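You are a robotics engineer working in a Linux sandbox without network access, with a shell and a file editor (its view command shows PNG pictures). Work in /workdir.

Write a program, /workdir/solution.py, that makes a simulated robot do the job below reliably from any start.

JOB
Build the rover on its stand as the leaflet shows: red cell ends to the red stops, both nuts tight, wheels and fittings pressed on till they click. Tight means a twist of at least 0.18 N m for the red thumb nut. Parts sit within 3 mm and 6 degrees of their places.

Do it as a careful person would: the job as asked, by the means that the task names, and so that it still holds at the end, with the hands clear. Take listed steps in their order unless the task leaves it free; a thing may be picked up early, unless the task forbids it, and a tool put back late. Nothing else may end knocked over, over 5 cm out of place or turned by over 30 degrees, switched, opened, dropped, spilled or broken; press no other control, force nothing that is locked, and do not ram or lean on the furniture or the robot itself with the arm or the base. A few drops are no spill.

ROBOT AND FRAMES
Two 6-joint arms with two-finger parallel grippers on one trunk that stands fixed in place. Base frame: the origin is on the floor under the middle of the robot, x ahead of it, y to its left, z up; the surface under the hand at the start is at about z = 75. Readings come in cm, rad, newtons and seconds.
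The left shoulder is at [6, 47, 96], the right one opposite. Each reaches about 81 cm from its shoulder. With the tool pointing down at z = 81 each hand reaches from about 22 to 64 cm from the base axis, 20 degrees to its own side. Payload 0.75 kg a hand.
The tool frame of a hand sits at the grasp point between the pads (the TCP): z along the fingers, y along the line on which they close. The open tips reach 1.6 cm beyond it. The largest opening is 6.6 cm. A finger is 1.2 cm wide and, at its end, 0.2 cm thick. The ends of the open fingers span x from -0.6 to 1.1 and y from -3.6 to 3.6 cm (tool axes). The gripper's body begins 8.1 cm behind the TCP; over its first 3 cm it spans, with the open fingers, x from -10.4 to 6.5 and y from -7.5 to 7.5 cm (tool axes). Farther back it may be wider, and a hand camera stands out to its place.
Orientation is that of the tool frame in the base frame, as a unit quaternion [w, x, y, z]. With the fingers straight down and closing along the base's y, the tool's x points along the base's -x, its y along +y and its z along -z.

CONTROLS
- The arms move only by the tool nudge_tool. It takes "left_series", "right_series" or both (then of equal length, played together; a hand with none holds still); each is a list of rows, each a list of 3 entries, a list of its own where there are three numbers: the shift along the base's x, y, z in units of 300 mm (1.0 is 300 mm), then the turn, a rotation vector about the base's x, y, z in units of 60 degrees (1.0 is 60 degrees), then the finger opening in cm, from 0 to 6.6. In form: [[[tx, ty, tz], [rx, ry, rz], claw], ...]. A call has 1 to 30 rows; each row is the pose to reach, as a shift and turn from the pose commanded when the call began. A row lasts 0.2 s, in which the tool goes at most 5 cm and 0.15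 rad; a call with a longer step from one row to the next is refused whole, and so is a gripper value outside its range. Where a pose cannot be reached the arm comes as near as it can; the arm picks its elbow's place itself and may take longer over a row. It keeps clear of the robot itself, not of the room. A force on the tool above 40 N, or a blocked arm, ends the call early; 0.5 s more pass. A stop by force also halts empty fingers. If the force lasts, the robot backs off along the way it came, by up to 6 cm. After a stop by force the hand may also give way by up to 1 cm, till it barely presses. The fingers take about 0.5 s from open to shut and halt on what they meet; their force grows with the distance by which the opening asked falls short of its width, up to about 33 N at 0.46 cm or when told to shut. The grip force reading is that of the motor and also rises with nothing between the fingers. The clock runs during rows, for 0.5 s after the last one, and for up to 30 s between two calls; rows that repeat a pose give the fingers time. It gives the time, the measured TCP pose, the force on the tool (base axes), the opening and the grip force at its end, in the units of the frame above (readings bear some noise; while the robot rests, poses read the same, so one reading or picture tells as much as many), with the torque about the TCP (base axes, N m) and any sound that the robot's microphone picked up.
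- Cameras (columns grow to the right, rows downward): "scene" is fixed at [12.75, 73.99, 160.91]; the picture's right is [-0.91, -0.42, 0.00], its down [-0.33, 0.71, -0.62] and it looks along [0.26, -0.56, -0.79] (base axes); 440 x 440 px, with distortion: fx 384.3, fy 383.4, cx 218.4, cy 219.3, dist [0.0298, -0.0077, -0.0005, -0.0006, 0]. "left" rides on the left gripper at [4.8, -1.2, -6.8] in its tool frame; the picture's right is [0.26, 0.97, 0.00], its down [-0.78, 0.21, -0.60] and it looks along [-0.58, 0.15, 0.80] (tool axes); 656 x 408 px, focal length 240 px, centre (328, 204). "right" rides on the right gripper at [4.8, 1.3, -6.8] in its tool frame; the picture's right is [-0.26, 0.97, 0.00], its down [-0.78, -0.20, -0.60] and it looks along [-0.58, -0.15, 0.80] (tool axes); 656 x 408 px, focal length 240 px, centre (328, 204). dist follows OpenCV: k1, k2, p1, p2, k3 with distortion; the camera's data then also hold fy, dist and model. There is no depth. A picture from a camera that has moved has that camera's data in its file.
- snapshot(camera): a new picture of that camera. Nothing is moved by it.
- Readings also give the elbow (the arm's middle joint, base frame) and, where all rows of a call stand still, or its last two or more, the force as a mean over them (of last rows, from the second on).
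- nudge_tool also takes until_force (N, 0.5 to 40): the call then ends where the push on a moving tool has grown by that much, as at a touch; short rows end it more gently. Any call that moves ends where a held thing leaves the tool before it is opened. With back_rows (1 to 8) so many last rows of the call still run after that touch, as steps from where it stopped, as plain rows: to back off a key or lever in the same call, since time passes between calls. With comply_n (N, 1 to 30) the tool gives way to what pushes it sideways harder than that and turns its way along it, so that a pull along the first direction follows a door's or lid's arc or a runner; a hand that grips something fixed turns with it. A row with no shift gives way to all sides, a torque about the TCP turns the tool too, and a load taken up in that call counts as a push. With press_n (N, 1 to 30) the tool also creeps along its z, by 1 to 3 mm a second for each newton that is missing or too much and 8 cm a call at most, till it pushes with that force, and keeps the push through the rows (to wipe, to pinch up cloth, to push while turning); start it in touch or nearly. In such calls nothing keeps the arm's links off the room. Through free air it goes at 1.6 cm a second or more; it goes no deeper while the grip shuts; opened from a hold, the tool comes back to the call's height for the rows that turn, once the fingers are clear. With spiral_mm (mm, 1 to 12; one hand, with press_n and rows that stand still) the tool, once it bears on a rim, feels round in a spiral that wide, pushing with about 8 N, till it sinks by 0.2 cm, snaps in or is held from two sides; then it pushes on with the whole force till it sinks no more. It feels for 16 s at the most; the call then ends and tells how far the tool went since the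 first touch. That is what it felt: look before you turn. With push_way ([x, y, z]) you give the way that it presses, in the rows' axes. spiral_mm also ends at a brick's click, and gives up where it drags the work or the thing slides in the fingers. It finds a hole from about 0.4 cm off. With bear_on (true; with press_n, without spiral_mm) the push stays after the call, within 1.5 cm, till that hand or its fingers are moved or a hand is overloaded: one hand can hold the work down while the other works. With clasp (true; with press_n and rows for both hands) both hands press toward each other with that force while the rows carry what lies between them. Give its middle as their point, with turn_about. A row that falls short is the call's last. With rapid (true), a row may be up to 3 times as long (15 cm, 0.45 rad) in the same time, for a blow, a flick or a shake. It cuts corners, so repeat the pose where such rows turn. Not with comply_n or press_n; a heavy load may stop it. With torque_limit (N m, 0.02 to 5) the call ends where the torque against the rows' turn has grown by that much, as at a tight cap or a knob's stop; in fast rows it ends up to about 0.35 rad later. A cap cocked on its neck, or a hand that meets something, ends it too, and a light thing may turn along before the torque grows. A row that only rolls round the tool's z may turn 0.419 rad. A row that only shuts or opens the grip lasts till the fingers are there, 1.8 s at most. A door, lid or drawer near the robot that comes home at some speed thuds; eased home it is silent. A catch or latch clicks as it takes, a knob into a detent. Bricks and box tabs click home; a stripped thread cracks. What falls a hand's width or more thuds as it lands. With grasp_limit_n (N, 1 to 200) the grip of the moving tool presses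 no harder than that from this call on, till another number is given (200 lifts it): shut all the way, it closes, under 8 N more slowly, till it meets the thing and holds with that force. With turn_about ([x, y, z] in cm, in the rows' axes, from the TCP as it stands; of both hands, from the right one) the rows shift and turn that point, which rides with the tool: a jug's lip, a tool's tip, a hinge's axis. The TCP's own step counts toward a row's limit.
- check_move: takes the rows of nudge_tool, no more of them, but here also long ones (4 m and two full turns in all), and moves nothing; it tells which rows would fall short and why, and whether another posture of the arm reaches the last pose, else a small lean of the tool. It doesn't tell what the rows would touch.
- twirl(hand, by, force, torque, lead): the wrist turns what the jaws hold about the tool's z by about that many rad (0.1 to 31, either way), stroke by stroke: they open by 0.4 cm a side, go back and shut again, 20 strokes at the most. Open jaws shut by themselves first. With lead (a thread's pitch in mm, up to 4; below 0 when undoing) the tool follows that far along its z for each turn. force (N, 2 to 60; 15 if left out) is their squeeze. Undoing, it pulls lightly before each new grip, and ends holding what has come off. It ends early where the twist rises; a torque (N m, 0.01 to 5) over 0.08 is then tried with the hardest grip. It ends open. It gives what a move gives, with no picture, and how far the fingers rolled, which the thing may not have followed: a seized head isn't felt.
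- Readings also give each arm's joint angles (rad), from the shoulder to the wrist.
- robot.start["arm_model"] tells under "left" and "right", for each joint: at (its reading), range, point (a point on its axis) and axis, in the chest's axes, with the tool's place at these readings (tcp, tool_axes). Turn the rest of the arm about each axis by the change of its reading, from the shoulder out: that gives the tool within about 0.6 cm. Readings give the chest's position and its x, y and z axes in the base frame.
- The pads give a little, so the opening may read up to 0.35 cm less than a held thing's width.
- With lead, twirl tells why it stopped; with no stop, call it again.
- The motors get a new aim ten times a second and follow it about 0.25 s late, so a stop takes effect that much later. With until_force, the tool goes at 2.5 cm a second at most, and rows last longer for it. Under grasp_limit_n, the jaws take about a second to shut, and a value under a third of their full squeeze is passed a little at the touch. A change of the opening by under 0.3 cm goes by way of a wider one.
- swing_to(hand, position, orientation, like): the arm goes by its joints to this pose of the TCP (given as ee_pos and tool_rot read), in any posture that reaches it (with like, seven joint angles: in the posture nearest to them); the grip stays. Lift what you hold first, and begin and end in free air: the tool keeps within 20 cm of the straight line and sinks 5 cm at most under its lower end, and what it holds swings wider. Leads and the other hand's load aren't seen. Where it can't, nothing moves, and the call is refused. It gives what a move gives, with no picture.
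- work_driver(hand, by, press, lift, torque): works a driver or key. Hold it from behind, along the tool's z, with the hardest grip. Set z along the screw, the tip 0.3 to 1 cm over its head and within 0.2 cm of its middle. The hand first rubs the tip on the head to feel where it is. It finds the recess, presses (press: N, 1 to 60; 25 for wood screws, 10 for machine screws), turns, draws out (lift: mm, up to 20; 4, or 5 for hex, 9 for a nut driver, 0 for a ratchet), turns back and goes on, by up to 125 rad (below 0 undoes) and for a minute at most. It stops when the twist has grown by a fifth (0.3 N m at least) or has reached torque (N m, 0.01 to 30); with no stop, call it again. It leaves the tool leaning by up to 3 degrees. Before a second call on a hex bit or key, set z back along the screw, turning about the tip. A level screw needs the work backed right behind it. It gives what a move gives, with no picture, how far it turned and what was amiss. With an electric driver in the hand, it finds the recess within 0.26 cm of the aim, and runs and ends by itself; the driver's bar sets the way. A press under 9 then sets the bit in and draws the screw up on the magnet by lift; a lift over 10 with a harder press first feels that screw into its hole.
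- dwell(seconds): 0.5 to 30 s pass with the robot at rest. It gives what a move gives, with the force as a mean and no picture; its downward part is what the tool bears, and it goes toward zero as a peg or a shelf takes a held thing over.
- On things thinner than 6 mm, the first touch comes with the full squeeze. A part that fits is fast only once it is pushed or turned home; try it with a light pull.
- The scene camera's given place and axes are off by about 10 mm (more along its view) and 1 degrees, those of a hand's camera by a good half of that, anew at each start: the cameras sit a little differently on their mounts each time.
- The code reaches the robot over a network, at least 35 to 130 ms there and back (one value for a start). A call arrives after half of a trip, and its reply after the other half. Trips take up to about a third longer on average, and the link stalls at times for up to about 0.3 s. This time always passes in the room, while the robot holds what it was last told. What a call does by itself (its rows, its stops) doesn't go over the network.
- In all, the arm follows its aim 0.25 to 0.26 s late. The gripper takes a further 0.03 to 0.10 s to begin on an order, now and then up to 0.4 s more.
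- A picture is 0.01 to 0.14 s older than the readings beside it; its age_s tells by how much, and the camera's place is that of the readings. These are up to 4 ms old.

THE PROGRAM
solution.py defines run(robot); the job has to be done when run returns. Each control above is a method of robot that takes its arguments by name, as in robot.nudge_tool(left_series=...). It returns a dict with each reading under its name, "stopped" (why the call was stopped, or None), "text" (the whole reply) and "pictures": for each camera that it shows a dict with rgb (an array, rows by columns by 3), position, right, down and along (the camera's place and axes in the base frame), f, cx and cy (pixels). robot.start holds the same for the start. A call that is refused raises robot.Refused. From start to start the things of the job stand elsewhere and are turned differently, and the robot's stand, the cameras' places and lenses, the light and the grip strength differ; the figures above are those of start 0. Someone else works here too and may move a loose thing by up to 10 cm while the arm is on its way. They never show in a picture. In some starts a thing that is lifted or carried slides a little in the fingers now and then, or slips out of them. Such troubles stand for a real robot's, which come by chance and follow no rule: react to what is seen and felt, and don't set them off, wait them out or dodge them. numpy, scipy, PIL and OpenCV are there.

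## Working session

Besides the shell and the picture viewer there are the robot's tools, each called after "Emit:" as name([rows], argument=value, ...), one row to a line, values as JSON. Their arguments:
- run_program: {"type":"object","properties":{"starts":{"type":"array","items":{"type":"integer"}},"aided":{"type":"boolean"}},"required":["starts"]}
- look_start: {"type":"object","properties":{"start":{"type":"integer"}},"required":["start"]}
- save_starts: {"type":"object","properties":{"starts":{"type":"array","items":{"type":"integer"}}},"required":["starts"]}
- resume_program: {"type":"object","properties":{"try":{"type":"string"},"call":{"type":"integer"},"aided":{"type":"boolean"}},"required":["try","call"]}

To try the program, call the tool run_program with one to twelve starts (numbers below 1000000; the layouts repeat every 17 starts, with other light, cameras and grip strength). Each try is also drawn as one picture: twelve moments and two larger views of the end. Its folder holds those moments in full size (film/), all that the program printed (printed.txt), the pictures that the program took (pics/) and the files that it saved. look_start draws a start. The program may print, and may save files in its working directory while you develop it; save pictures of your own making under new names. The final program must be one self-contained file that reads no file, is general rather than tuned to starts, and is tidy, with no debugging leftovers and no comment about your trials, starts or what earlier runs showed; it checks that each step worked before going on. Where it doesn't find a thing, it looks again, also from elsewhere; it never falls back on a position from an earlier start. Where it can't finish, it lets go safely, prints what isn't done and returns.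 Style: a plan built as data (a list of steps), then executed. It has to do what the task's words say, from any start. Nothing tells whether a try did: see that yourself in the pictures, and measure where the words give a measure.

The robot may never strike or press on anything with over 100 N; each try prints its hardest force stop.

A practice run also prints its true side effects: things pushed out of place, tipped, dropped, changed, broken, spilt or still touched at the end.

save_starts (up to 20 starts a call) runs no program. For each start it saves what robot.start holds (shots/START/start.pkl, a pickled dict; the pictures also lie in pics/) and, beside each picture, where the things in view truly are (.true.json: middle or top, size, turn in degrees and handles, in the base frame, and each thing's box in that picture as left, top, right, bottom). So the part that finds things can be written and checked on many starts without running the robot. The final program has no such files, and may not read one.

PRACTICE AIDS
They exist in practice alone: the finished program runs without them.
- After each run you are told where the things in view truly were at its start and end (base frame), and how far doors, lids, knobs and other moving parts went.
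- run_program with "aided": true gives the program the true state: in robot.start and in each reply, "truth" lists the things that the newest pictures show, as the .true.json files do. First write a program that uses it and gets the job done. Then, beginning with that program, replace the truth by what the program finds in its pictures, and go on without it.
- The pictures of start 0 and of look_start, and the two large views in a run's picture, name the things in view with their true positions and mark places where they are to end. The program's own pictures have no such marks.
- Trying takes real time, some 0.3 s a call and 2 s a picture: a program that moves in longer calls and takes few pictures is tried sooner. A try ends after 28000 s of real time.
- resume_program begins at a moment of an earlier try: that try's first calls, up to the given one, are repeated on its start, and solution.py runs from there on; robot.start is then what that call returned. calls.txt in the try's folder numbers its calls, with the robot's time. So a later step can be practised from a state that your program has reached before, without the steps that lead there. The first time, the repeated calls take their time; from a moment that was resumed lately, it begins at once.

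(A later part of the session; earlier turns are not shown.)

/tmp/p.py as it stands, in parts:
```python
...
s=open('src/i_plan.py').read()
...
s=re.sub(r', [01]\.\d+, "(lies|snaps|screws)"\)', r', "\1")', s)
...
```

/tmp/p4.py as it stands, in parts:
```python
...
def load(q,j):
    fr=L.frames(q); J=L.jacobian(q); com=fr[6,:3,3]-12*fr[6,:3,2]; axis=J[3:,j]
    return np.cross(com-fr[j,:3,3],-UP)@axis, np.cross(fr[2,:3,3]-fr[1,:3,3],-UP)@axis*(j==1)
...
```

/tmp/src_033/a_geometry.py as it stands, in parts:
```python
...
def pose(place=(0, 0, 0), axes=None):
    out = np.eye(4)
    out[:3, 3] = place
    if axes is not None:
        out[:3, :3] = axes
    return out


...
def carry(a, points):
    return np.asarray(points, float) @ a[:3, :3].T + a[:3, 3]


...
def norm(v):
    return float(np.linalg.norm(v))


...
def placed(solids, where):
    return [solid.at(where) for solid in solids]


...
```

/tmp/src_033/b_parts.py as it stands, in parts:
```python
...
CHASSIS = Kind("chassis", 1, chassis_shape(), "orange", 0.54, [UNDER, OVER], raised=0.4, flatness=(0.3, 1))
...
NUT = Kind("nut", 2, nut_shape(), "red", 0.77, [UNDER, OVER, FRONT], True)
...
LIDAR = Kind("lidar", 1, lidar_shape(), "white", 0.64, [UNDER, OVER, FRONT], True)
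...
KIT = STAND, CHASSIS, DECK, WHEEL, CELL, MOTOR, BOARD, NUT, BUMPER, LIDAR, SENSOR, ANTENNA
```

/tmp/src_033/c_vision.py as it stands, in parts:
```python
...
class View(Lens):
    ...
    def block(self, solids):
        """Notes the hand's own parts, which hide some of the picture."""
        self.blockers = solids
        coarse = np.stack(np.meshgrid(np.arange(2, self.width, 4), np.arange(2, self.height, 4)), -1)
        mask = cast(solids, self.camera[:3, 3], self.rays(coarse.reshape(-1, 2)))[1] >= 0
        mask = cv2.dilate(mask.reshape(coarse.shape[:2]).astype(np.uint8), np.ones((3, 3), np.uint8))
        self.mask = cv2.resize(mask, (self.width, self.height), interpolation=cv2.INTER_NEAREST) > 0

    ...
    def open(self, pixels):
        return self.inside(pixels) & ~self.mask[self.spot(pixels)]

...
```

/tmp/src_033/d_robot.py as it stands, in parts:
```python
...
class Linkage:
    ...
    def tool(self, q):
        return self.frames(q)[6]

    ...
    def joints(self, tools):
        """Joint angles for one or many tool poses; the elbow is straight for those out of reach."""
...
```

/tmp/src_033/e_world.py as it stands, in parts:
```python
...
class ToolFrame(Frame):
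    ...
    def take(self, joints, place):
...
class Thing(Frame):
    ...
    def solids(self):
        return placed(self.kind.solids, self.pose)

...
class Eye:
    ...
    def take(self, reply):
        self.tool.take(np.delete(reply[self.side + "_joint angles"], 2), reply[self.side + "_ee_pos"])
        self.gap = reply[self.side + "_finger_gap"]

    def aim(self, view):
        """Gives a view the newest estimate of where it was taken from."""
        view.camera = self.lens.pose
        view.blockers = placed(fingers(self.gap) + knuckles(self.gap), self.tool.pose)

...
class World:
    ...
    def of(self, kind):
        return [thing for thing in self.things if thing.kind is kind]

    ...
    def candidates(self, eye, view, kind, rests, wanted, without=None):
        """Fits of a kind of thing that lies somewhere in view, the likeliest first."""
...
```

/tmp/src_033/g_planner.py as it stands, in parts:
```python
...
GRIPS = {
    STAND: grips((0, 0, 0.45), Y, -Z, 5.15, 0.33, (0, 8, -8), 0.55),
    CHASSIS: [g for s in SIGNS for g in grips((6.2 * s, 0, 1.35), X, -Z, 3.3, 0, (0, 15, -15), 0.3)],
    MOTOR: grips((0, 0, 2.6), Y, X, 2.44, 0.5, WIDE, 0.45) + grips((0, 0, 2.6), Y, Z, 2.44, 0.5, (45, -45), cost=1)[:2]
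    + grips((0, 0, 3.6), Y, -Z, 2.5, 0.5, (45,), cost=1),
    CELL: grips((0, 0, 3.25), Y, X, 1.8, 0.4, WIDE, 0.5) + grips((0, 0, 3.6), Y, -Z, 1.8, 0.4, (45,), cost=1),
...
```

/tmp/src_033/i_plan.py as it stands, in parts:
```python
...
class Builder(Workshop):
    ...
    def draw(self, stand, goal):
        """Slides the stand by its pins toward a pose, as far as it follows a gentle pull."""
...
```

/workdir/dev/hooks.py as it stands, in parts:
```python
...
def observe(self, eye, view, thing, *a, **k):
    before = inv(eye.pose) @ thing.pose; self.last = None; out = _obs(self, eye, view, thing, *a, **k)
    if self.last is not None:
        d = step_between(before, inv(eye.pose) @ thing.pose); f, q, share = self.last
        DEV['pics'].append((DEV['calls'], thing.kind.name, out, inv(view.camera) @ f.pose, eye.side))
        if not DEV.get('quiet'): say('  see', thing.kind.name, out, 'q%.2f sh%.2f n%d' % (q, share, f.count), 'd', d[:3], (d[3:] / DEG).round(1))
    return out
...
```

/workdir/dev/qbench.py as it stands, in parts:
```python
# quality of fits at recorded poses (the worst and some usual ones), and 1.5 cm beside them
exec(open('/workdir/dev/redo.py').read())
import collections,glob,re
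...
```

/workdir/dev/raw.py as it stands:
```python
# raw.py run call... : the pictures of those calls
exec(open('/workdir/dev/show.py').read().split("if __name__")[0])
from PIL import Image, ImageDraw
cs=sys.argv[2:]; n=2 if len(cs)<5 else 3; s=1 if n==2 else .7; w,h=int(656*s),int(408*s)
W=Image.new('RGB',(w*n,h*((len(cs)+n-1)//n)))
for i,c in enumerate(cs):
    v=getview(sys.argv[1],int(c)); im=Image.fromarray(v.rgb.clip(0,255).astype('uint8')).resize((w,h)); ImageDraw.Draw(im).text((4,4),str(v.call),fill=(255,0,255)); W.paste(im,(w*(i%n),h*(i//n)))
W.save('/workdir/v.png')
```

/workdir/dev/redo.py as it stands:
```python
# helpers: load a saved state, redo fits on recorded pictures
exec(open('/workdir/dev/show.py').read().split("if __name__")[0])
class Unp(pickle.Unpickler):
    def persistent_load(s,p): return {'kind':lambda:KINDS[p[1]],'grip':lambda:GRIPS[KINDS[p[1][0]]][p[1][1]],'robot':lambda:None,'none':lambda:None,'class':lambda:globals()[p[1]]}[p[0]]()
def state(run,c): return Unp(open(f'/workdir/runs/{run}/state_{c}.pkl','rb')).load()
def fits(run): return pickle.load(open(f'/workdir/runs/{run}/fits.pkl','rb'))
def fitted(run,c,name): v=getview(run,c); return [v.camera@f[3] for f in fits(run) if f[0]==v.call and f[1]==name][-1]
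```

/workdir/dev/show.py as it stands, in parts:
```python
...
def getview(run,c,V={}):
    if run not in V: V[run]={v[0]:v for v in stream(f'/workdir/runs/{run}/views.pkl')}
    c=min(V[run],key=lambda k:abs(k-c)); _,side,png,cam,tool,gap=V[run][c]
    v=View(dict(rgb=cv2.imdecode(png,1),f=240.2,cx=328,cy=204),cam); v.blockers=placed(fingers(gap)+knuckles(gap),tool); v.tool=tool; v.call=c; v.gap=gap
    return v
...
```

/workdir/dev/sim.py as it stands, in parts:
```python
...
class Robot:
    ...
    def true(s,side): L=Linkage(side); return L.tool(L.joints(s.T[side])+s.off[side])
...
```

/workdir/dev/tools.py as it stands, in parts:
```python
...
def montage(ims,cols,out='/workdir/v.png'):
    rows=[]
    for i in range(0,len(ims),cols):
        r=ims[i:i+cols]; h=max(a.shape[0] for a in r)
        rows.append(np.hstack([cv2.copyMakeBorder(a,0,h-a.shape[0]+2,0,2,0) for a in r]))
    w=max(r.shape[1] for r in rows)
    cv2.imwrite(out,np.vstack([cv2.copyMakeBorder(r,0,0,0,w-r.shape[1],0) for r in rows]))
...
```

```bash
cd /workdir; python - <<'E'
import json,glob
seen={}
for f in sorted(glob.glob('shots/*/**/*.true.json',recursive=True)+glob.glob('shots/*/*.true.json')):
    d=json.load(open(f)); L=d if isinstance(d,list) else d.get('things',d)
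    n=int(f.split('/')[1])
    for t in L:
        if isinstance(t,dict) and 'tray' in str(t.get('name','')): seen[(t['name'],n%17)]={k:v for k,v in t.items() if k not in('box','name')}
for k in sorted(seen): print(k,seen[k])
E
for r in 36 56 41; do ls -la --time-style=full-iso runs/033_start$r/{log.txt,film.png} | cut -c30-; done; sed -n '/^class View/,/^def [a-z]/p' src/c_vision.py
```

```text
873 1970-01-01 00:00:00.000000000 +0000 runs/033_start36/film.png
410 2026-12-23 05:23:45.501686815 +0000 runs/033_start36/log.txt
578 1970-01-01 00:00:00.000000000 +0000 runs/033_start56/film.png
604 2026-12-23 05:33:41.376635063 +0000 runs/033_start56/log.txt
932 1970-01-01 00:00:00.000000000 +0000 runs/033_start41/film.png
812 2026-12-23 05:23:52.155115540 +0000 runs/033_start41/log.txt
class View(Lens):
    """One picture of a hand camera, with how well each pixel suits each material."""

    def __init__(self, picture, camera, gain=(1, 1, 1)):
        super().__init__(camera, float(picture["f"]), (picture["cx"], picture["cy"]), picture["rgb"].shape[:2])
        self.rgb = picture["rgb"] * np.float32(gain)
        self.soft = cv2.GaussianBlur(self.rgb, (0, 0), 0.7)
        hue, saturation, value = cv2.split(cv2.cvtColor(self.soft, cv2.COLOR_RGB2HSV))
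        saturation = saturation * value / (value + 12)
        suits = [ramp(saturation, 0.6 * least, 1.1 * least)
                 * ramp(np.abs((hue - middle + 180) % 360 - 180), 1.5 * spread, 0.7 * spread)
                 for middle, spread, least in HUES.values()]
        grey = ramp(saturation, 0.45, 0.25)
        suits += [ramp(value, 105, 50), ramp(value, 150, 100), grey * ramp(value, 26, 62),
                  *[(0.3 + 0.7 * ramp(saturation, 0.65, 0.45)) * (0.3 + 0.7 * ramp(value, 25, 55))] * 2, np.ones_like(value), np.ones_like(value)]
        self.suits, self.mask = np.array(suits, np.float32), np.zeros(value.shape, bool)

    def spot(self, pixels):
        at = (pixels + 0.5).astype(np.int32)
        return at[..., 1].clip(0, self.height - 1), at[..., 0].clip(0, self.width - 1)

    def suit(self, materials, pixels):
        return self.suits[(materials, *self.spot(pixels))]

    def block(self, solids):
        """Notes the hand's own parts, which hide some of the picture."""
        self.blockers = solids
        coarse = np.stack(np.meshgrid(np.arange(2, self.width, 4), np.arange(2, self.height, 4)), -1)
        mask = cast(solids, self.camera[:3, 3], self.rays(coarse.reshape(-1, 2)))[1] >= 0
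        mask = cv2.dilate(mask.reshape(coarse.shape[:2]).astype(np.uint8), np.ones((3, 3), np.uint8))
        self.mask = cv2.resize(mask, (self.width, self.height), interpolation=cv2.INTER_NEAREST) > 0

    def cover(self, solids):
        """A mask of the pixels that some solids take up."""
        mask = np.zeros(self.mask.shape, np.uint8)
        for solid in solids:
            if ((solid.corners - self.camera[:3, 3]) @ self.camera[:3, 2]).min() > 1:
                cv2.fillConvexPoly(mask, cv2.convexHull(np.int32(self.project(solid.corners).round())), 1)
        return mask > 0

    def open(self, pixels):
        return self.inside(pixels) & ~self.mask[self.spot(pixels)]

    def colours(self, pixels):
        pixels = pixels.astype(np.float32)
        return cv2.remap(self.rgb, pixels[..., 0], pixels[..., 1], cv2.INTER_LINEAR, borderMode=cv2.BORDER_REPLICATE)

    def edges(self):
        """For a narrow and a wide tolerance and eight directions, how clear an edge runs near each pixel."""
        dx, dy = (cv2.Sobel(self.soft, -1, *order) / 8 for order in ((1, 0), (0, 1)))
        xx, yy, xy = (dx * dx).sum(2), (dy * dy).sum(2), (dx * dy).sum(2)
        along = np.arctan2(2 * xy, xx - yy) / 2 + PI / 2
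        contrast = (xx + yy) / (3.5 + 0.05 * cv2.erode(self.soft.max(2), np.ones((3, 3)))) ** 2
        strength = contrast / (1 + contrast) * ramp((xx + yy) / cv2.dilate(xx + yy + 1, np.ones((3, 3))), 0.4, 0.8)
        narrow, wide, disc = [], [], cv2.getStructuringElement(cv2.MORPH_ELLIPSE, (5, 5))
        for k in range(8):
            fitting = (strength * ramp(np.abs(wrap(2 * along - k * PI / 4)), 1.15, 0.55)).astype(np.float32)
            narrow.append(cv2.blur(cv2.dilate(fitting, disc), (3, 3)))
            wide.append(cv2.blur(cv2.dilate(narrow[-1], disc), (5, 5)))
        maps = np.array([narrow, wide])
        return maps - 0.6 * maps.min(1, keepdims=True)


class Outline:
    """Points on those edges of some solids that a view should show, and what lies on their two sides."""

    def __init__(self, view, solids, others=(), spacing=4.0, most=500):
        eye = view.camera[:3, 3]
        lines = [s.outlines(eye) for s in solids] + [h.outlines(eye, True) for s in solids for h in s.holes]
        owners = list(range(len(solids))) + [i for i, s in enumerate(solids) for _ in s.holes]
        owner = np.repeat(owners, [len(a) for a in lines])
        lines = np.concatenate(lines)
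        ends = view.project(lines)
        lengths = np.minimum(np.linalg.norm(ends[:, 1] - ends[:, 0], axis=1), 500)
        total = np.cumsum(lengths)
        marks = np.arange(1, total[-1], max(np.clip(total[-1] / 120, 1.5, spacing), total[-1] / (3 * most)))
        line = np.searchsorted(total, marks)
        share = ((total[line] - marks) / lengths[line])[:, None]
        points = lines[line, 0] * share + lines[line, 1] * (1 - share)
        pixels = view.project(points)
        keep = view.inside(pixels, 3) & ((points - eye) @ view.camera[:3, 2] > 1)
        points, pixels, line = points[keep], pixels[keep], line[keep]
        tangent = unit(lines[line, 1] - lines[line, 0])
        along = unit(view.project(points + 0.01 * tangent) - pixels)
        normal = along[:, ::-1] * [1, -1]
        scene = list(solids) + list(others) + view.blockers
        rays = view.rays(np.concatenate([pixels - 1.2 * normal, pixels + 1.2 * normal, pixels]))
        depth, index, facing = (a.reshape(3, len(points), *a.shape[1:]) for a in cast(scene, eye, rays))
        distance = np.linalg.norm(points - eye, axis=1)
        slack = 0.1 + 0.025 * distance
        material = np.array([CODE[s.material] for s in scene] + [OPEN])[index[:2]]
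        for hole in (hole for solid in solids for hole in solid.holes):
            material[hole.distance(eye + rays[:2 * len(points)] * np.minimum(depth[:2], 999).reshape(-1, 1)).reshape(2, -1) < 0.001] = CODE[hole.material]
        front = depth[:2] < distance + slack
        shown = (depth[2] > distance - 0.05) & (depth[:2] > distance - slack).all(0)
        shown &= (front & (index[:2] >= 0) & (index[:2] < len(solids))).any(0)
        unlike = material[0] != material[1]
        crease = ((facing[0] * facing[1]).sum(1) < 0.8) | (front[0] != front[1])
        dark = np.isin(material, (CODE["black"], CODE["slate"])).all(0)
        keep = shown & (unlike | crease) & ~dark & (material != CODE["faint"]).all(0)
        if len(scene) > len(solids):
            fringe = view.rays(np.concatenate([pixels - 3.5 * normal, pixels + 3.5 * normal]))
            keep &= (cast(scene[len(solids):], eye, fringe)[0].reshape(2, -1) > distance - 2 * slack).all(0)
        self.view, self.count = view, int(keep.sum())
        self.points, self.pixels, self.normal = points[keep], pixels[keep], normal[keep]
        self.tangent, self.share, self.line, self.owner = tangent[keep], share, line[keep], owner[line[keep]]
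        self.material = material[:, keep]
        self.weight = np.where(unlike[keep], 1.0, 0.4)
        self.blur = np.hypot(1, 0.04 * view.f / distance[keep, None])

    def slopes(self, origin):
        """How many pixels each point moves across its edge for a small step of the body about origin."""
        axes, eye = self.view.camera[:3, :3], self.view.camera[:3, 3]
        local = (self.points - eye) @ axes
        across = (self.normal * local[:, :2]).sum(1) / local[:, 2]
        gradient = (np.c_[self.normal, -across] * (self.view.f / local[:, 2:])) @ axes.T
        return np.c_[gradient, np.cross(self.points - origin, gradient)]

    def evidence(self, reach):
        """Strength (0 to 1) and exact offset of the picture's edges at each whole pixel across the outline."""
        offsets = np.arange(-reach - 2, reach + 3)
        spots = self.pixels[:, None] + offsets[:, None] * self.normal[:, None]
        along = (self.normal[:, ::-1] * [1, -1])[:, None]
        rows = [self.view.colours(spots + k * along) for k in (-1.2, 0, 1.2)]
        colours = sum(rows) / 3
        change = np.linalg.norm(colours[:, 2:] - colours[:, :-2], axis=2) / 2
        sideways = np.linalg.norm(rows[2] - rows[0], axis=2)[:, 2:-2] / 2.4
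        before, here, after = change[:, :-2], change[:, 1:-1], change[:, 2:]
        peak = (here >= before) & (here > after)
        exact = offsets[2:-2] + peak * 0.5 * (before - after) / np.minimum(before - 2 * here + after, -1e-3)
        sides = colours[:, :-4].max(2), colours[:, 4:].max(2)
        light = np.minimum(*sides)
        contrast = (here / (3.5 + 0.05 * light)) ** 2
        strength = peak * contrast / (1 + contrast) * ramp(sideways / (here + 1e-3), 0.9, 0.4)
        first, second = (self.view.suit(material[:, None], spots) for material in self.material)
        polarity = first[:, :-4] - first[:, 4:] + second[:, 4:] - second[:, :-4]
        polarity += np.diff(np.int32(self.material == CODE["black"]), axis=0).T * (sides[0] - sides[1]) / (light + 30)
        needed = (DISTINCT[self.material].max(0) * (self.material[0] != self.material[1]))[:, None]
        strength *= (0.2 + 0.8 * first[:, :-4]) * (0.2 + 0.8 * second[:, 4:]) * (1 - needed * ramp(polarity, 0.35, 0))
        return strength * self.view.inside(spots[:, 2:-2], 1), exact


class Fit:
    """A pose found in pictures: score is the share of the outline that was seen where it should be."""

    def __init__(self, where, score=0.0, count=0, information=None):
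        self.pose, self.score, self.count = where, score, count
        self.information = np.zeros((6, 6)) if information is None else information


def spread(place, angle):
```

```bash
cd /workdir && cat dev/tools.py | head -60 | cut -c1-220; ls dev; python dev/raw.py 033_start44 2 4 6 8 10 14 16 18 20
```

```text
import sys,glob,pickle,json,os,time
for _f in sorted(glob.glob('/workdir/src/*.py')): exec(compile(open(_f).read(),_f,'exec'),globals())
np.set_printoptions(precision=2,suppress=True,linewidth=170)
def campose(p): return pose(p['position'],Rotation.from_matrix(np.array([p['right'],p['down'],p['along']]).T).as_matrix())
def draw(view,solids,others=(),scale=2,crop=None,text='',raw=False,ev=True):
    im=np.clip(view.rgb,0,255).astype(np.uint8)[:,:,::-1]
    o=Outline(view,solids,others,spacing=3,most=1500)
    if crop is None:
        if o.count: lo=o.pixels.min(0)-14; hi=o.pixels.max(0)+14
        else: lo,hi=np.array([0,0]),np.array([656,408])
        crop=[int(max(0,lo[0])),int(max(0,lo[1])),int(min(656,hi[0])),int(min(408,hi[1]))]
    if scale>50: scale=min(scale/(crop[2]-crop[0]),0.75*scale/(crop[3]-crop[1]))
    im=cv2.resize(im[crop[1]:crop[3],crop[0]:crop[2]],None,fx=scale,fy=scale,interpolation=cv2.INTER_CUBIC)
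    if not raw and o.count:
        s,e=o.evidence(3); good=match(s,e,np.zeros(o.count),1.)[2]
        for p,g in zip(o.pixels,good):
            q=((p-crop[:2]+0.5)*scale-0.5)*16
            cv2.circle(im,(int(q[0]),int(q[1])),14,(0,255,0) if g>0.3 else (255,0,255),-1,cv2.LINE_AA,4)
    im=im[::-1,::-1].copy(); cv2.putText(im,text,(3,14),0,0.5,(0,255,255),1)
    return im
def montage(ims,cols,out='/workdir/v.png'):
    rows=[]
    for i in range(0,len(ims),cols):
        r=ims[i:i+cols]; h=max(a.shape[0] for a in r)
        rows.append(np.hstack([cv2.copyMakeBorder(a,0,h-a.shape[0]+2,0,2,0) for a in r]))
    w=max(r.shape[1] for r in rows)
    cv2.imwrite(out,np.vstack([cv2.copyMakeBorder(r,0,0,0,w-r.shape[1],0) for r in rows]))
def ortho(view,where,xs,ys,z,ppc=40,grid=True):
    X,Y=np.meshgrid(np.arange(xs[0],xs[1],1/ppc),np.arange(ys[1],ys[0],-1/ppc))
    px=view.project(carry(where,np.stack([X,Y,np.full_like(X,z)],-1))).astype(np.float32)
    im=np.clip(cv2.remap(view.rgb,px[...,0],px[...,1],cv2.INTER_CUBIC),0,255).astype(np.uint8)[:,:,::-1].copy()
    if grid:
        for x in range(int(np.ceil(xs[0])),int(xs[1])+1):
            for y in range(int(np.ceil(ys[0])),int(ys[1])+1):
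                cv2.circle(im,(int(round((x-xs[0])*ppc)),int(round((ys[1]-y)*ppc))),2 if x==0 or y==0 else 1,(0,255,0),-1)
            cv2.putText(im,str(x),(int((x-xs[0])*ppc)-5,10),0,0.35,(0,255,255),1)
        for y in range(int(np.ceil(ys[0])),int(ys[1])+1): cv2.putText(im,str(y),(0,int((ys[1]-y)*ppc)+4),0,0.35,(0,255,255),1)
    return im
def q2T(p,q): return pose(p,Rotation.from_quat([q[1],q[2],q[3],q[0]]).as_matrix())
def refine_dims(build,dims,obs,free=None,rounds=5,sig=0.15,reach=4,verbose=True,fixprior=None):
    """obs: list of dicts(view,pose,cov,[arg],[others],[group]); dims refined together with one pose per group."""
    names=list(free or dims); d0=dict(dims); dims=dict(dims)
    for it in range(rounds):
        n=len(names); groups={}
        for i,o in enumerate(obs): groups.setdefault(o.get('group',i),[]).append(o)
        H=np.diag([1/(sig[k] if isinstance(sig,dict) else sig)**2 for k in names]); b=H@np.array([d0[k]-dims[k] for k in names]); cache={}; store=[]; sc=[]
        for g in groups.values():
            A=np.zeros((n+6,n+6)); r=np.zeros(n+6)
            for o in g:
                key=o.get('arg')
                if key not in cache:
                    mk=(lambda d:build(d,key)) if key is not None else build
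                    base=mk(dims); flat=lambda S:np.concatenate([s.corners for s in S]+[h.corners for s in S for h in s.holes])
                    c0=flat(base); cache[key]=(base,np.stack([(flat(mk({**dims,k:dims[k]+1e-3}))-c0)/1e-3 for k in names],-1) if names else np.zeros((len(c0),3,0)))
                base,D=cache[key]; body=placed(base,o['pose']); v=o['view']
                ol=Outline(v,body,o.get('others',()),most=900)
                if ol.count<8: continue
                eye=v.camera[:3,3]; idx=[]; off=0
                for s,cut in [(s,False) for s in body]+[(h,True) for s in body for h in s.holes]:
                    f=s.planes[:,:3]@eye+s.planes[:,3]>0; a_,b_=f[s.edges[:,2]],f[s.edges[:,3]]
antenna.pkl
armerr.py
base0.py
board.pkl
build.py
bumper.pkl
cell.pkl
ch.py
chassis.pkl
cmds.py
crop.py
deck.pkl
dry.py
feas.py
feas2.py
fing.py
geo.py
hooks.py
lay.py
lg.sh
lidar.pkl
m2.py
m3.py
m4.py
m5.py
m_chassis.py
m_parts.py
m_small.py
mont.py
motor.pkl
movetest.py
nut.pkl
oracle_q.py
play.py
qbench.py
raw.py
redo.py
reh.py
rp.py
rstub.py
sensor.pkl
show.py
sim.py
stand.pkl
stub.py
sub.py
survey_test.py
sv
sv.py
t1.py
t2.py
t3.py
t4.py
t5.py
t6.py
tools.py
wheel.pkl
zoom.py
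```

View /workdir/v.png

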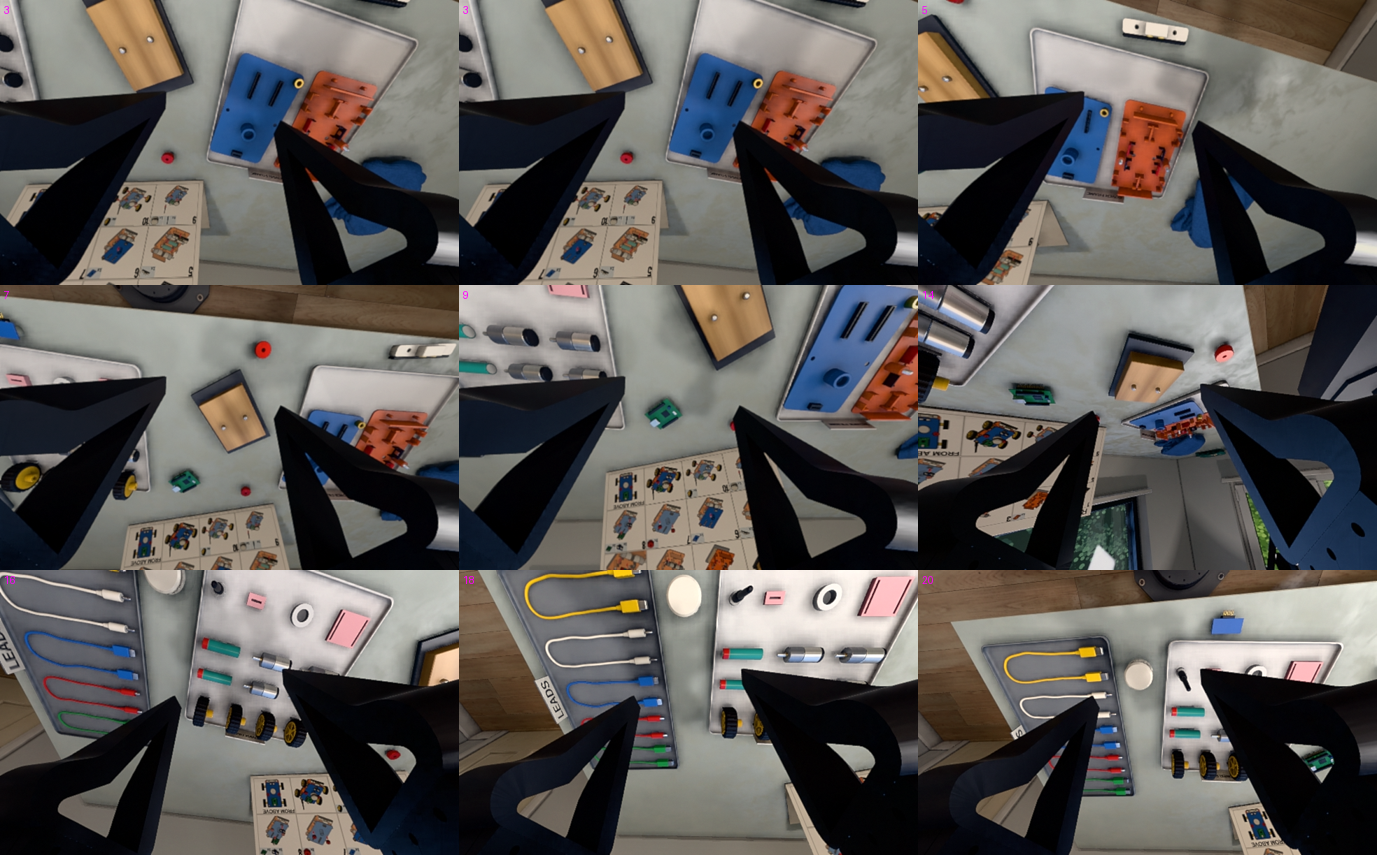

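```bash
cd /workdir && python - <<'E'
exec(open('dev/tools.py').read())
import re,collections
D=collections.defaultdict(list); M=collections.defaultdict(list)
for f in sorted(glob.glob('runs/03[23]*/log.txt')):
    kind=None; L=open(f).read().splitlines()
    for i,l in enumerate(L):
        m=re.search(r'route (\w+) \[.*\] (\w+) grip (\d+)',l)
        if m: kind=[k for k in KIT if k.name==m[1]][0]; g=GRIPS[kind][int(m[3])] if kind not in (NUT,) else GRIPS[kind][0]
        m=re.search(r'jaws \w+ \(0,\) gap ([\d.]+)',l)
        if m and kind:
            D[kind.name,g.width].append(round(float(m[1])-g.width,2)); s=re.search(r'settled \[(.*?)\]',L[i-1])
            if s: M[kind.name].append(round(float(np.linalg.norm(np.array(s[1].split(),float))),2))
            kind=None
for k in sorted(D): print(k,len(D[k]),np.percentile(D[k],[0,10,50,90,100]), sorted(D[k])[-3:])
for k in M: print(k,sorted(M[k])[-4:])
E
awk -F'[][ ]' '$2>=1508' runs/033_start63/log.txt | cut -c1-150 | head -20;  awk -F'[][ ]' '$2>=738' runs/033_start41/log.txt | cut -c1-150 | head -14; grep -h "things" runs/033_start{41,63}/log.txt | grep -o "lidar[^;]*"; python dev/raw.py 033_start45 44 28
```

```text
('antenna', 0.7) 3 [-0.14 -0.13 -0.09 -0.09 -0.09] [-0.14, -0.09, -0.09]
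('antenna', 1.2) 6 [-0.11 -0.1  -0.08 -0.07 -0.06] [-0.08, -0.08, -0.06]
('board', 4.8) 9 [-0.13 -0.13 -0.12 -0.02  0.19] [-0.11, -0.07, 0.19]
('bumper', 3.16) 25 [-0.11 -0.1  -0.08 -0.06 -0.05] [-0.06, -0.06, -0.05]
('cell', 1.8) 39 [-0.12 -0.12 -0.09 -0.07 -0.03] [-0.07, -0.06, -0.03]
('chassis', 3.3) 13 [-0.05 -0.04 -0.03  0.01  0.02] [-0.01, 0.01, 0.02]
('deck', 2.56) 10 [-0.06 -0.06 -0.04 -0.02 -0.01] [-0.03, -0.02, -0.01]
('lidar', 4.76) 5 [-0.15 -0.13 -0.1  -0.09 -0.09] [-0.1, -0.09, -0.09]
('motor', 2.44) 51 [-0.09 -0.07 -0.05 -0.03 -0.01] [-0.02, -0.01, -0.01]
('nut', 2.55) 18 [-0.14 -0.12 -0.09 -0.08 -0.04] [-0.08, -0.07, -0.04]
('sensor', 2.1) 7 [-0.14 -0.12 -0.1  -0.09 -0.08] [-0.1, -0.1, -0.08]
('sensor', 4.5) 9 [-0.16 -0.14 -0.12 -0.1  -0.1 ] [-0.11, -0.1, -0.1]
('stand', 5.15) 1 [0.01 0.01 0.01 0.01 0.01] [0.01]
('wheel', 2.2) 4 [-0.15 -0.14 -0.12 -0.09 -0.08] [-0.12, -0.12, -0.08]
('wheel', 5.88) 17 [-0.06 -0.05 -0.04 -0.01  0.01] [-0.01, 0.0, 0.01]
chassis [0.11, 0.11, 0.12, 0.13]
motor [0.31, 0.31, 0.37, 0.45]
cell [0.39, 0.41, 0.53, 0.61]
bumper [0.13, 0.14, 0.15, 0.15]
board [0.11, 0.13, 0.13, 0.14]
deck [0.11, 0.12, 0.13, 0.14]
nut [0.13, 0.13, 0.14, 0.16]
stand [0.23]
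sensor [0.1, 0.13, 0.15, 0.41]
antenna [0.11, 0.12, 0.13, 0.14]
lidar [0.08, 0.09, 0.11, 0.13]
wheel [0.13, 0.14, 0.14, 0.14]
[1508 2132s]    ! nudge_tool None ['heard: snap']
[1508 2132s]   bore [-0.14 -0.02 -0.1 ] [ 0.1  0.3 -0.2] F [-0.7 -0.6  5.9] gap 1.12
[1509 2133s]   bore [-0.06 -0.01 -0.39] [ 0.1  0.4 -0.2] F [-5.   2.  11.6] gap 1.12
[1510 2135s]   jaws left (2.8,) gap 2.82
[1510 2135s] press_home True
[1510 2135s] enter True
[1511 2136s]   jaws left (2.8,) gap 2.82
[1513 2137s]   see deck True q0.95 sh0.82 n654 d [-0.05  0.04 -0.  ] [-0.  0.  0.]
[1513 2137s]   see antenna True q1.04 sh1.00 n46 d [-0.08 -0.03 -0.1 ] [-1.   0.2  1.7]
[1513 2137s]   misfit 0.01 0.11 0.8 off seat [0.05 0.01 0.01] [ 0.5 -0.6 -0. ]
[1513 2137s] SEATED antenna True off seat [0.05 0.01 0.01] [ 0.5 -0.6 -0. ]
[1513 2137s] STATE fit the scanner
[1513 2137s] route lidar [39.45  8.18 77.01] left grip 2 lean 15 relay None
[1515 2140s]   see lidar False q0.02 sh1.00 n133 d [0. 0. 0.] [0. 0. 0.]
[1515 2140s] relocate lidar False [39.45  8.18 77.01]
[1515 2140s]   see lidar False q0.02 sh1.00 n133 d [0. 0. 0.] [0. 0. 0.]
[1517 2146s]   see lidar False q0.02 sh1.00 n84 d [0. 0. 0.] [0. 0. 0.]
[1517 2146s]   see chassis True q0.78 sh0.74 n358 d [ 0.01 -0.01  0.03] [0. 0. 0.]
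[1517 2146s]   see deck True q0.85 sh0.74 n583 d [-0.01 -0.   -0.01] [ 0. -0.  0.]
[1517 2146s]   see nut None q0.09 sh0.40 n29 d [0. 0. 0.] [0. 0. 0.]
[738 1148s]    ! nudge_tool None ['heard: snap']
[738 1148s]   bore [-0.04  0.02 -0.19] [-0.2  0.1 -0. ] F [-1.2 -0.2  2.7] gap 1.14
[739 1149s]   bore [-0.02  0.01 -0.38] [-0.2  0.1  0.1] F [-2.1 -1.   8.5] gap 1.14
[740 1151s]   jaws left (2.8,) gap 2.81
[740 1151s] press_home True
[740 1151s] enter True
[741 1152s]   jaws left (2.8,) gap 2.81
[743 1153s]   see deck True q1.08 sh0.52 n341 d [-0.05 -0.13 -0.03] [-0.1 -0.   0.2]
[743 1153s]   see antenna True q1.03 sh1.00 n26 d [ 0.1  -0.02 -0.08] [ 0.1  0.6 -0. ]
[743 1153s]   misfit 0.18 0.10 0.9 off seat [0.13 0.08 0.18] [0.1 0.9 0. ]
[743 1153s] SEATED antenna True off seat [0.13 0.08 0.18] [0.1 0.9 0. ]
[743 1153s] STATE fit the scanner
[743 1153s] route lidar [ 65.6  -16.47  76.98] right grip 9 lean 29 relay [42.85  0.92 75.45]
[745 1159s]   see lidar False q0.00 sh1.00 n127 d [0. 0. 0.] [0. 0. 0.]
lidar 3.3 [ 65.7 -16.4  76.9]
lidar 4.4 [39.5  8.2 77.1]
```

View /workdir/v.png

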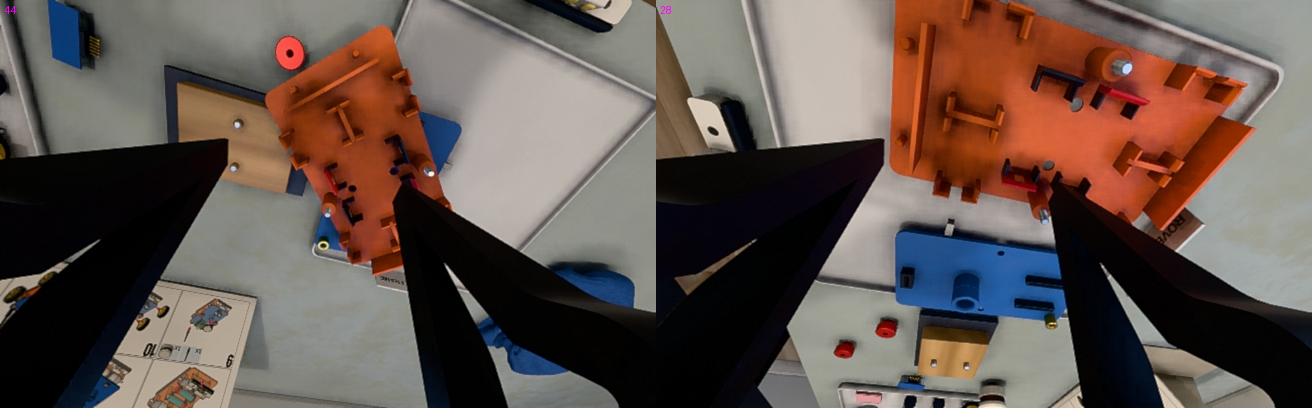

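```bash
cd /workdir && cat >> dev/redo.py <<'E'
def put(b,run,c,side):
    arm=b.arms[side]; v=getview(run,c); q=arm.linkage.joints(v.tool)-arm.tool.offsets
    arm.tool.take(q,arm.linkage.tool(q)[:3,3]); arm.gap=v.gap; arm.aim(v); v.block(v.blockers); return arm,v
E
cat > /tmp/c3.py <<'E'
exec(open('/workdir/dev/redo.py').read())
ims=[]
for run,st,cs,side,kind in (('033_start63',1513,(1515,1517),'left',LIDAR),('033_start41',743,(745,748),'right',LIDAR),('033_start45',26,(44,),'left',CHASSIS)):
  for c in cs:
    b=state(run,st); arm,v=put(b,run,c,side); t=b.world.of(kind)[0]; was=t.middle if kind is LIDAR else np.array([40,48,77.])
    for o in b.world.things:
        if o is not t and norm(o.middle-was)<22: b.world.observe(arm,v,o)
    t0=time.time(); C=b.world.candidates(arm,v,kind,range(len(kind.rests)),lambda cells:np.linalg.norm((cells-was)[:,:2],axis=1)<16,t)
    print(run,c,'%.1fs'%(time.time()-t0),[(round(k.quality,2),carry(k.found.pose,kind.middle).round(1).tolist(),round(k.found.pose[2,2],2)) for k in C[:3]])
    ims.append(draw(v,placed(kind.solids,C[0].found.pose) if C else t.solids(),scale=.7,crop=[0,0,656,408],text=str(c)))
montage(ims,3)
E
python /tmp/c3.py
```

```text
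033_start63 1515 0.9s [(np.float64(0.26), [40.6, -0.7, 78.3], np.float64(1.0)), (np.float64(0.26), [44.1, -1.9, 76.6], np.float64(0.99)), (np.float64(0.29), [40.9, -1.7, 77.9], np.float64(-1.0))]
033_start63 1517 0.4s [(np.float64(0.7), [42.9, 9.0, 77.1], np.float64(1.0)), (np.float64(0.72), [42.8, 8.9, 77.6], np.float64(-1.0)), (np.float64(0.25), [44.3, 9.1, 75.0], np.float64(0.28))]
033_start41 745 0.5s [(np.float64(0.41), [52.2, -22.6, 74.5], np.float64(-0.06)), (np.float64(0.39), [58.9, -5.8, 73.8], np.float64(-0.22)), (np.float64(0.37), [57.8, -11.3, 76.1], np.float64(-0.99))]
033_start41 748 0.5s [(np.float64(1.13), [73.6, -17.8, 76.6], np.float64(1.0)), (np.float64(0.86), [75.7, -17.8, 75.5], np.float64(-1.0)), (np.float64(0.73), [72.0, -18.0, 78.3], np.float64(-0.98))]
033_start45 44 2.5s [(np.float64(0.87), [45.1, 54.2, 81.3], np.float64(0.99)), (np.float64(0.92), [43.8, 53.2, 77.6], np.float64(-0.99)), (np.float64(0.57), [45.1, 54.6, 77.8], np.float64(-0.99))]
```

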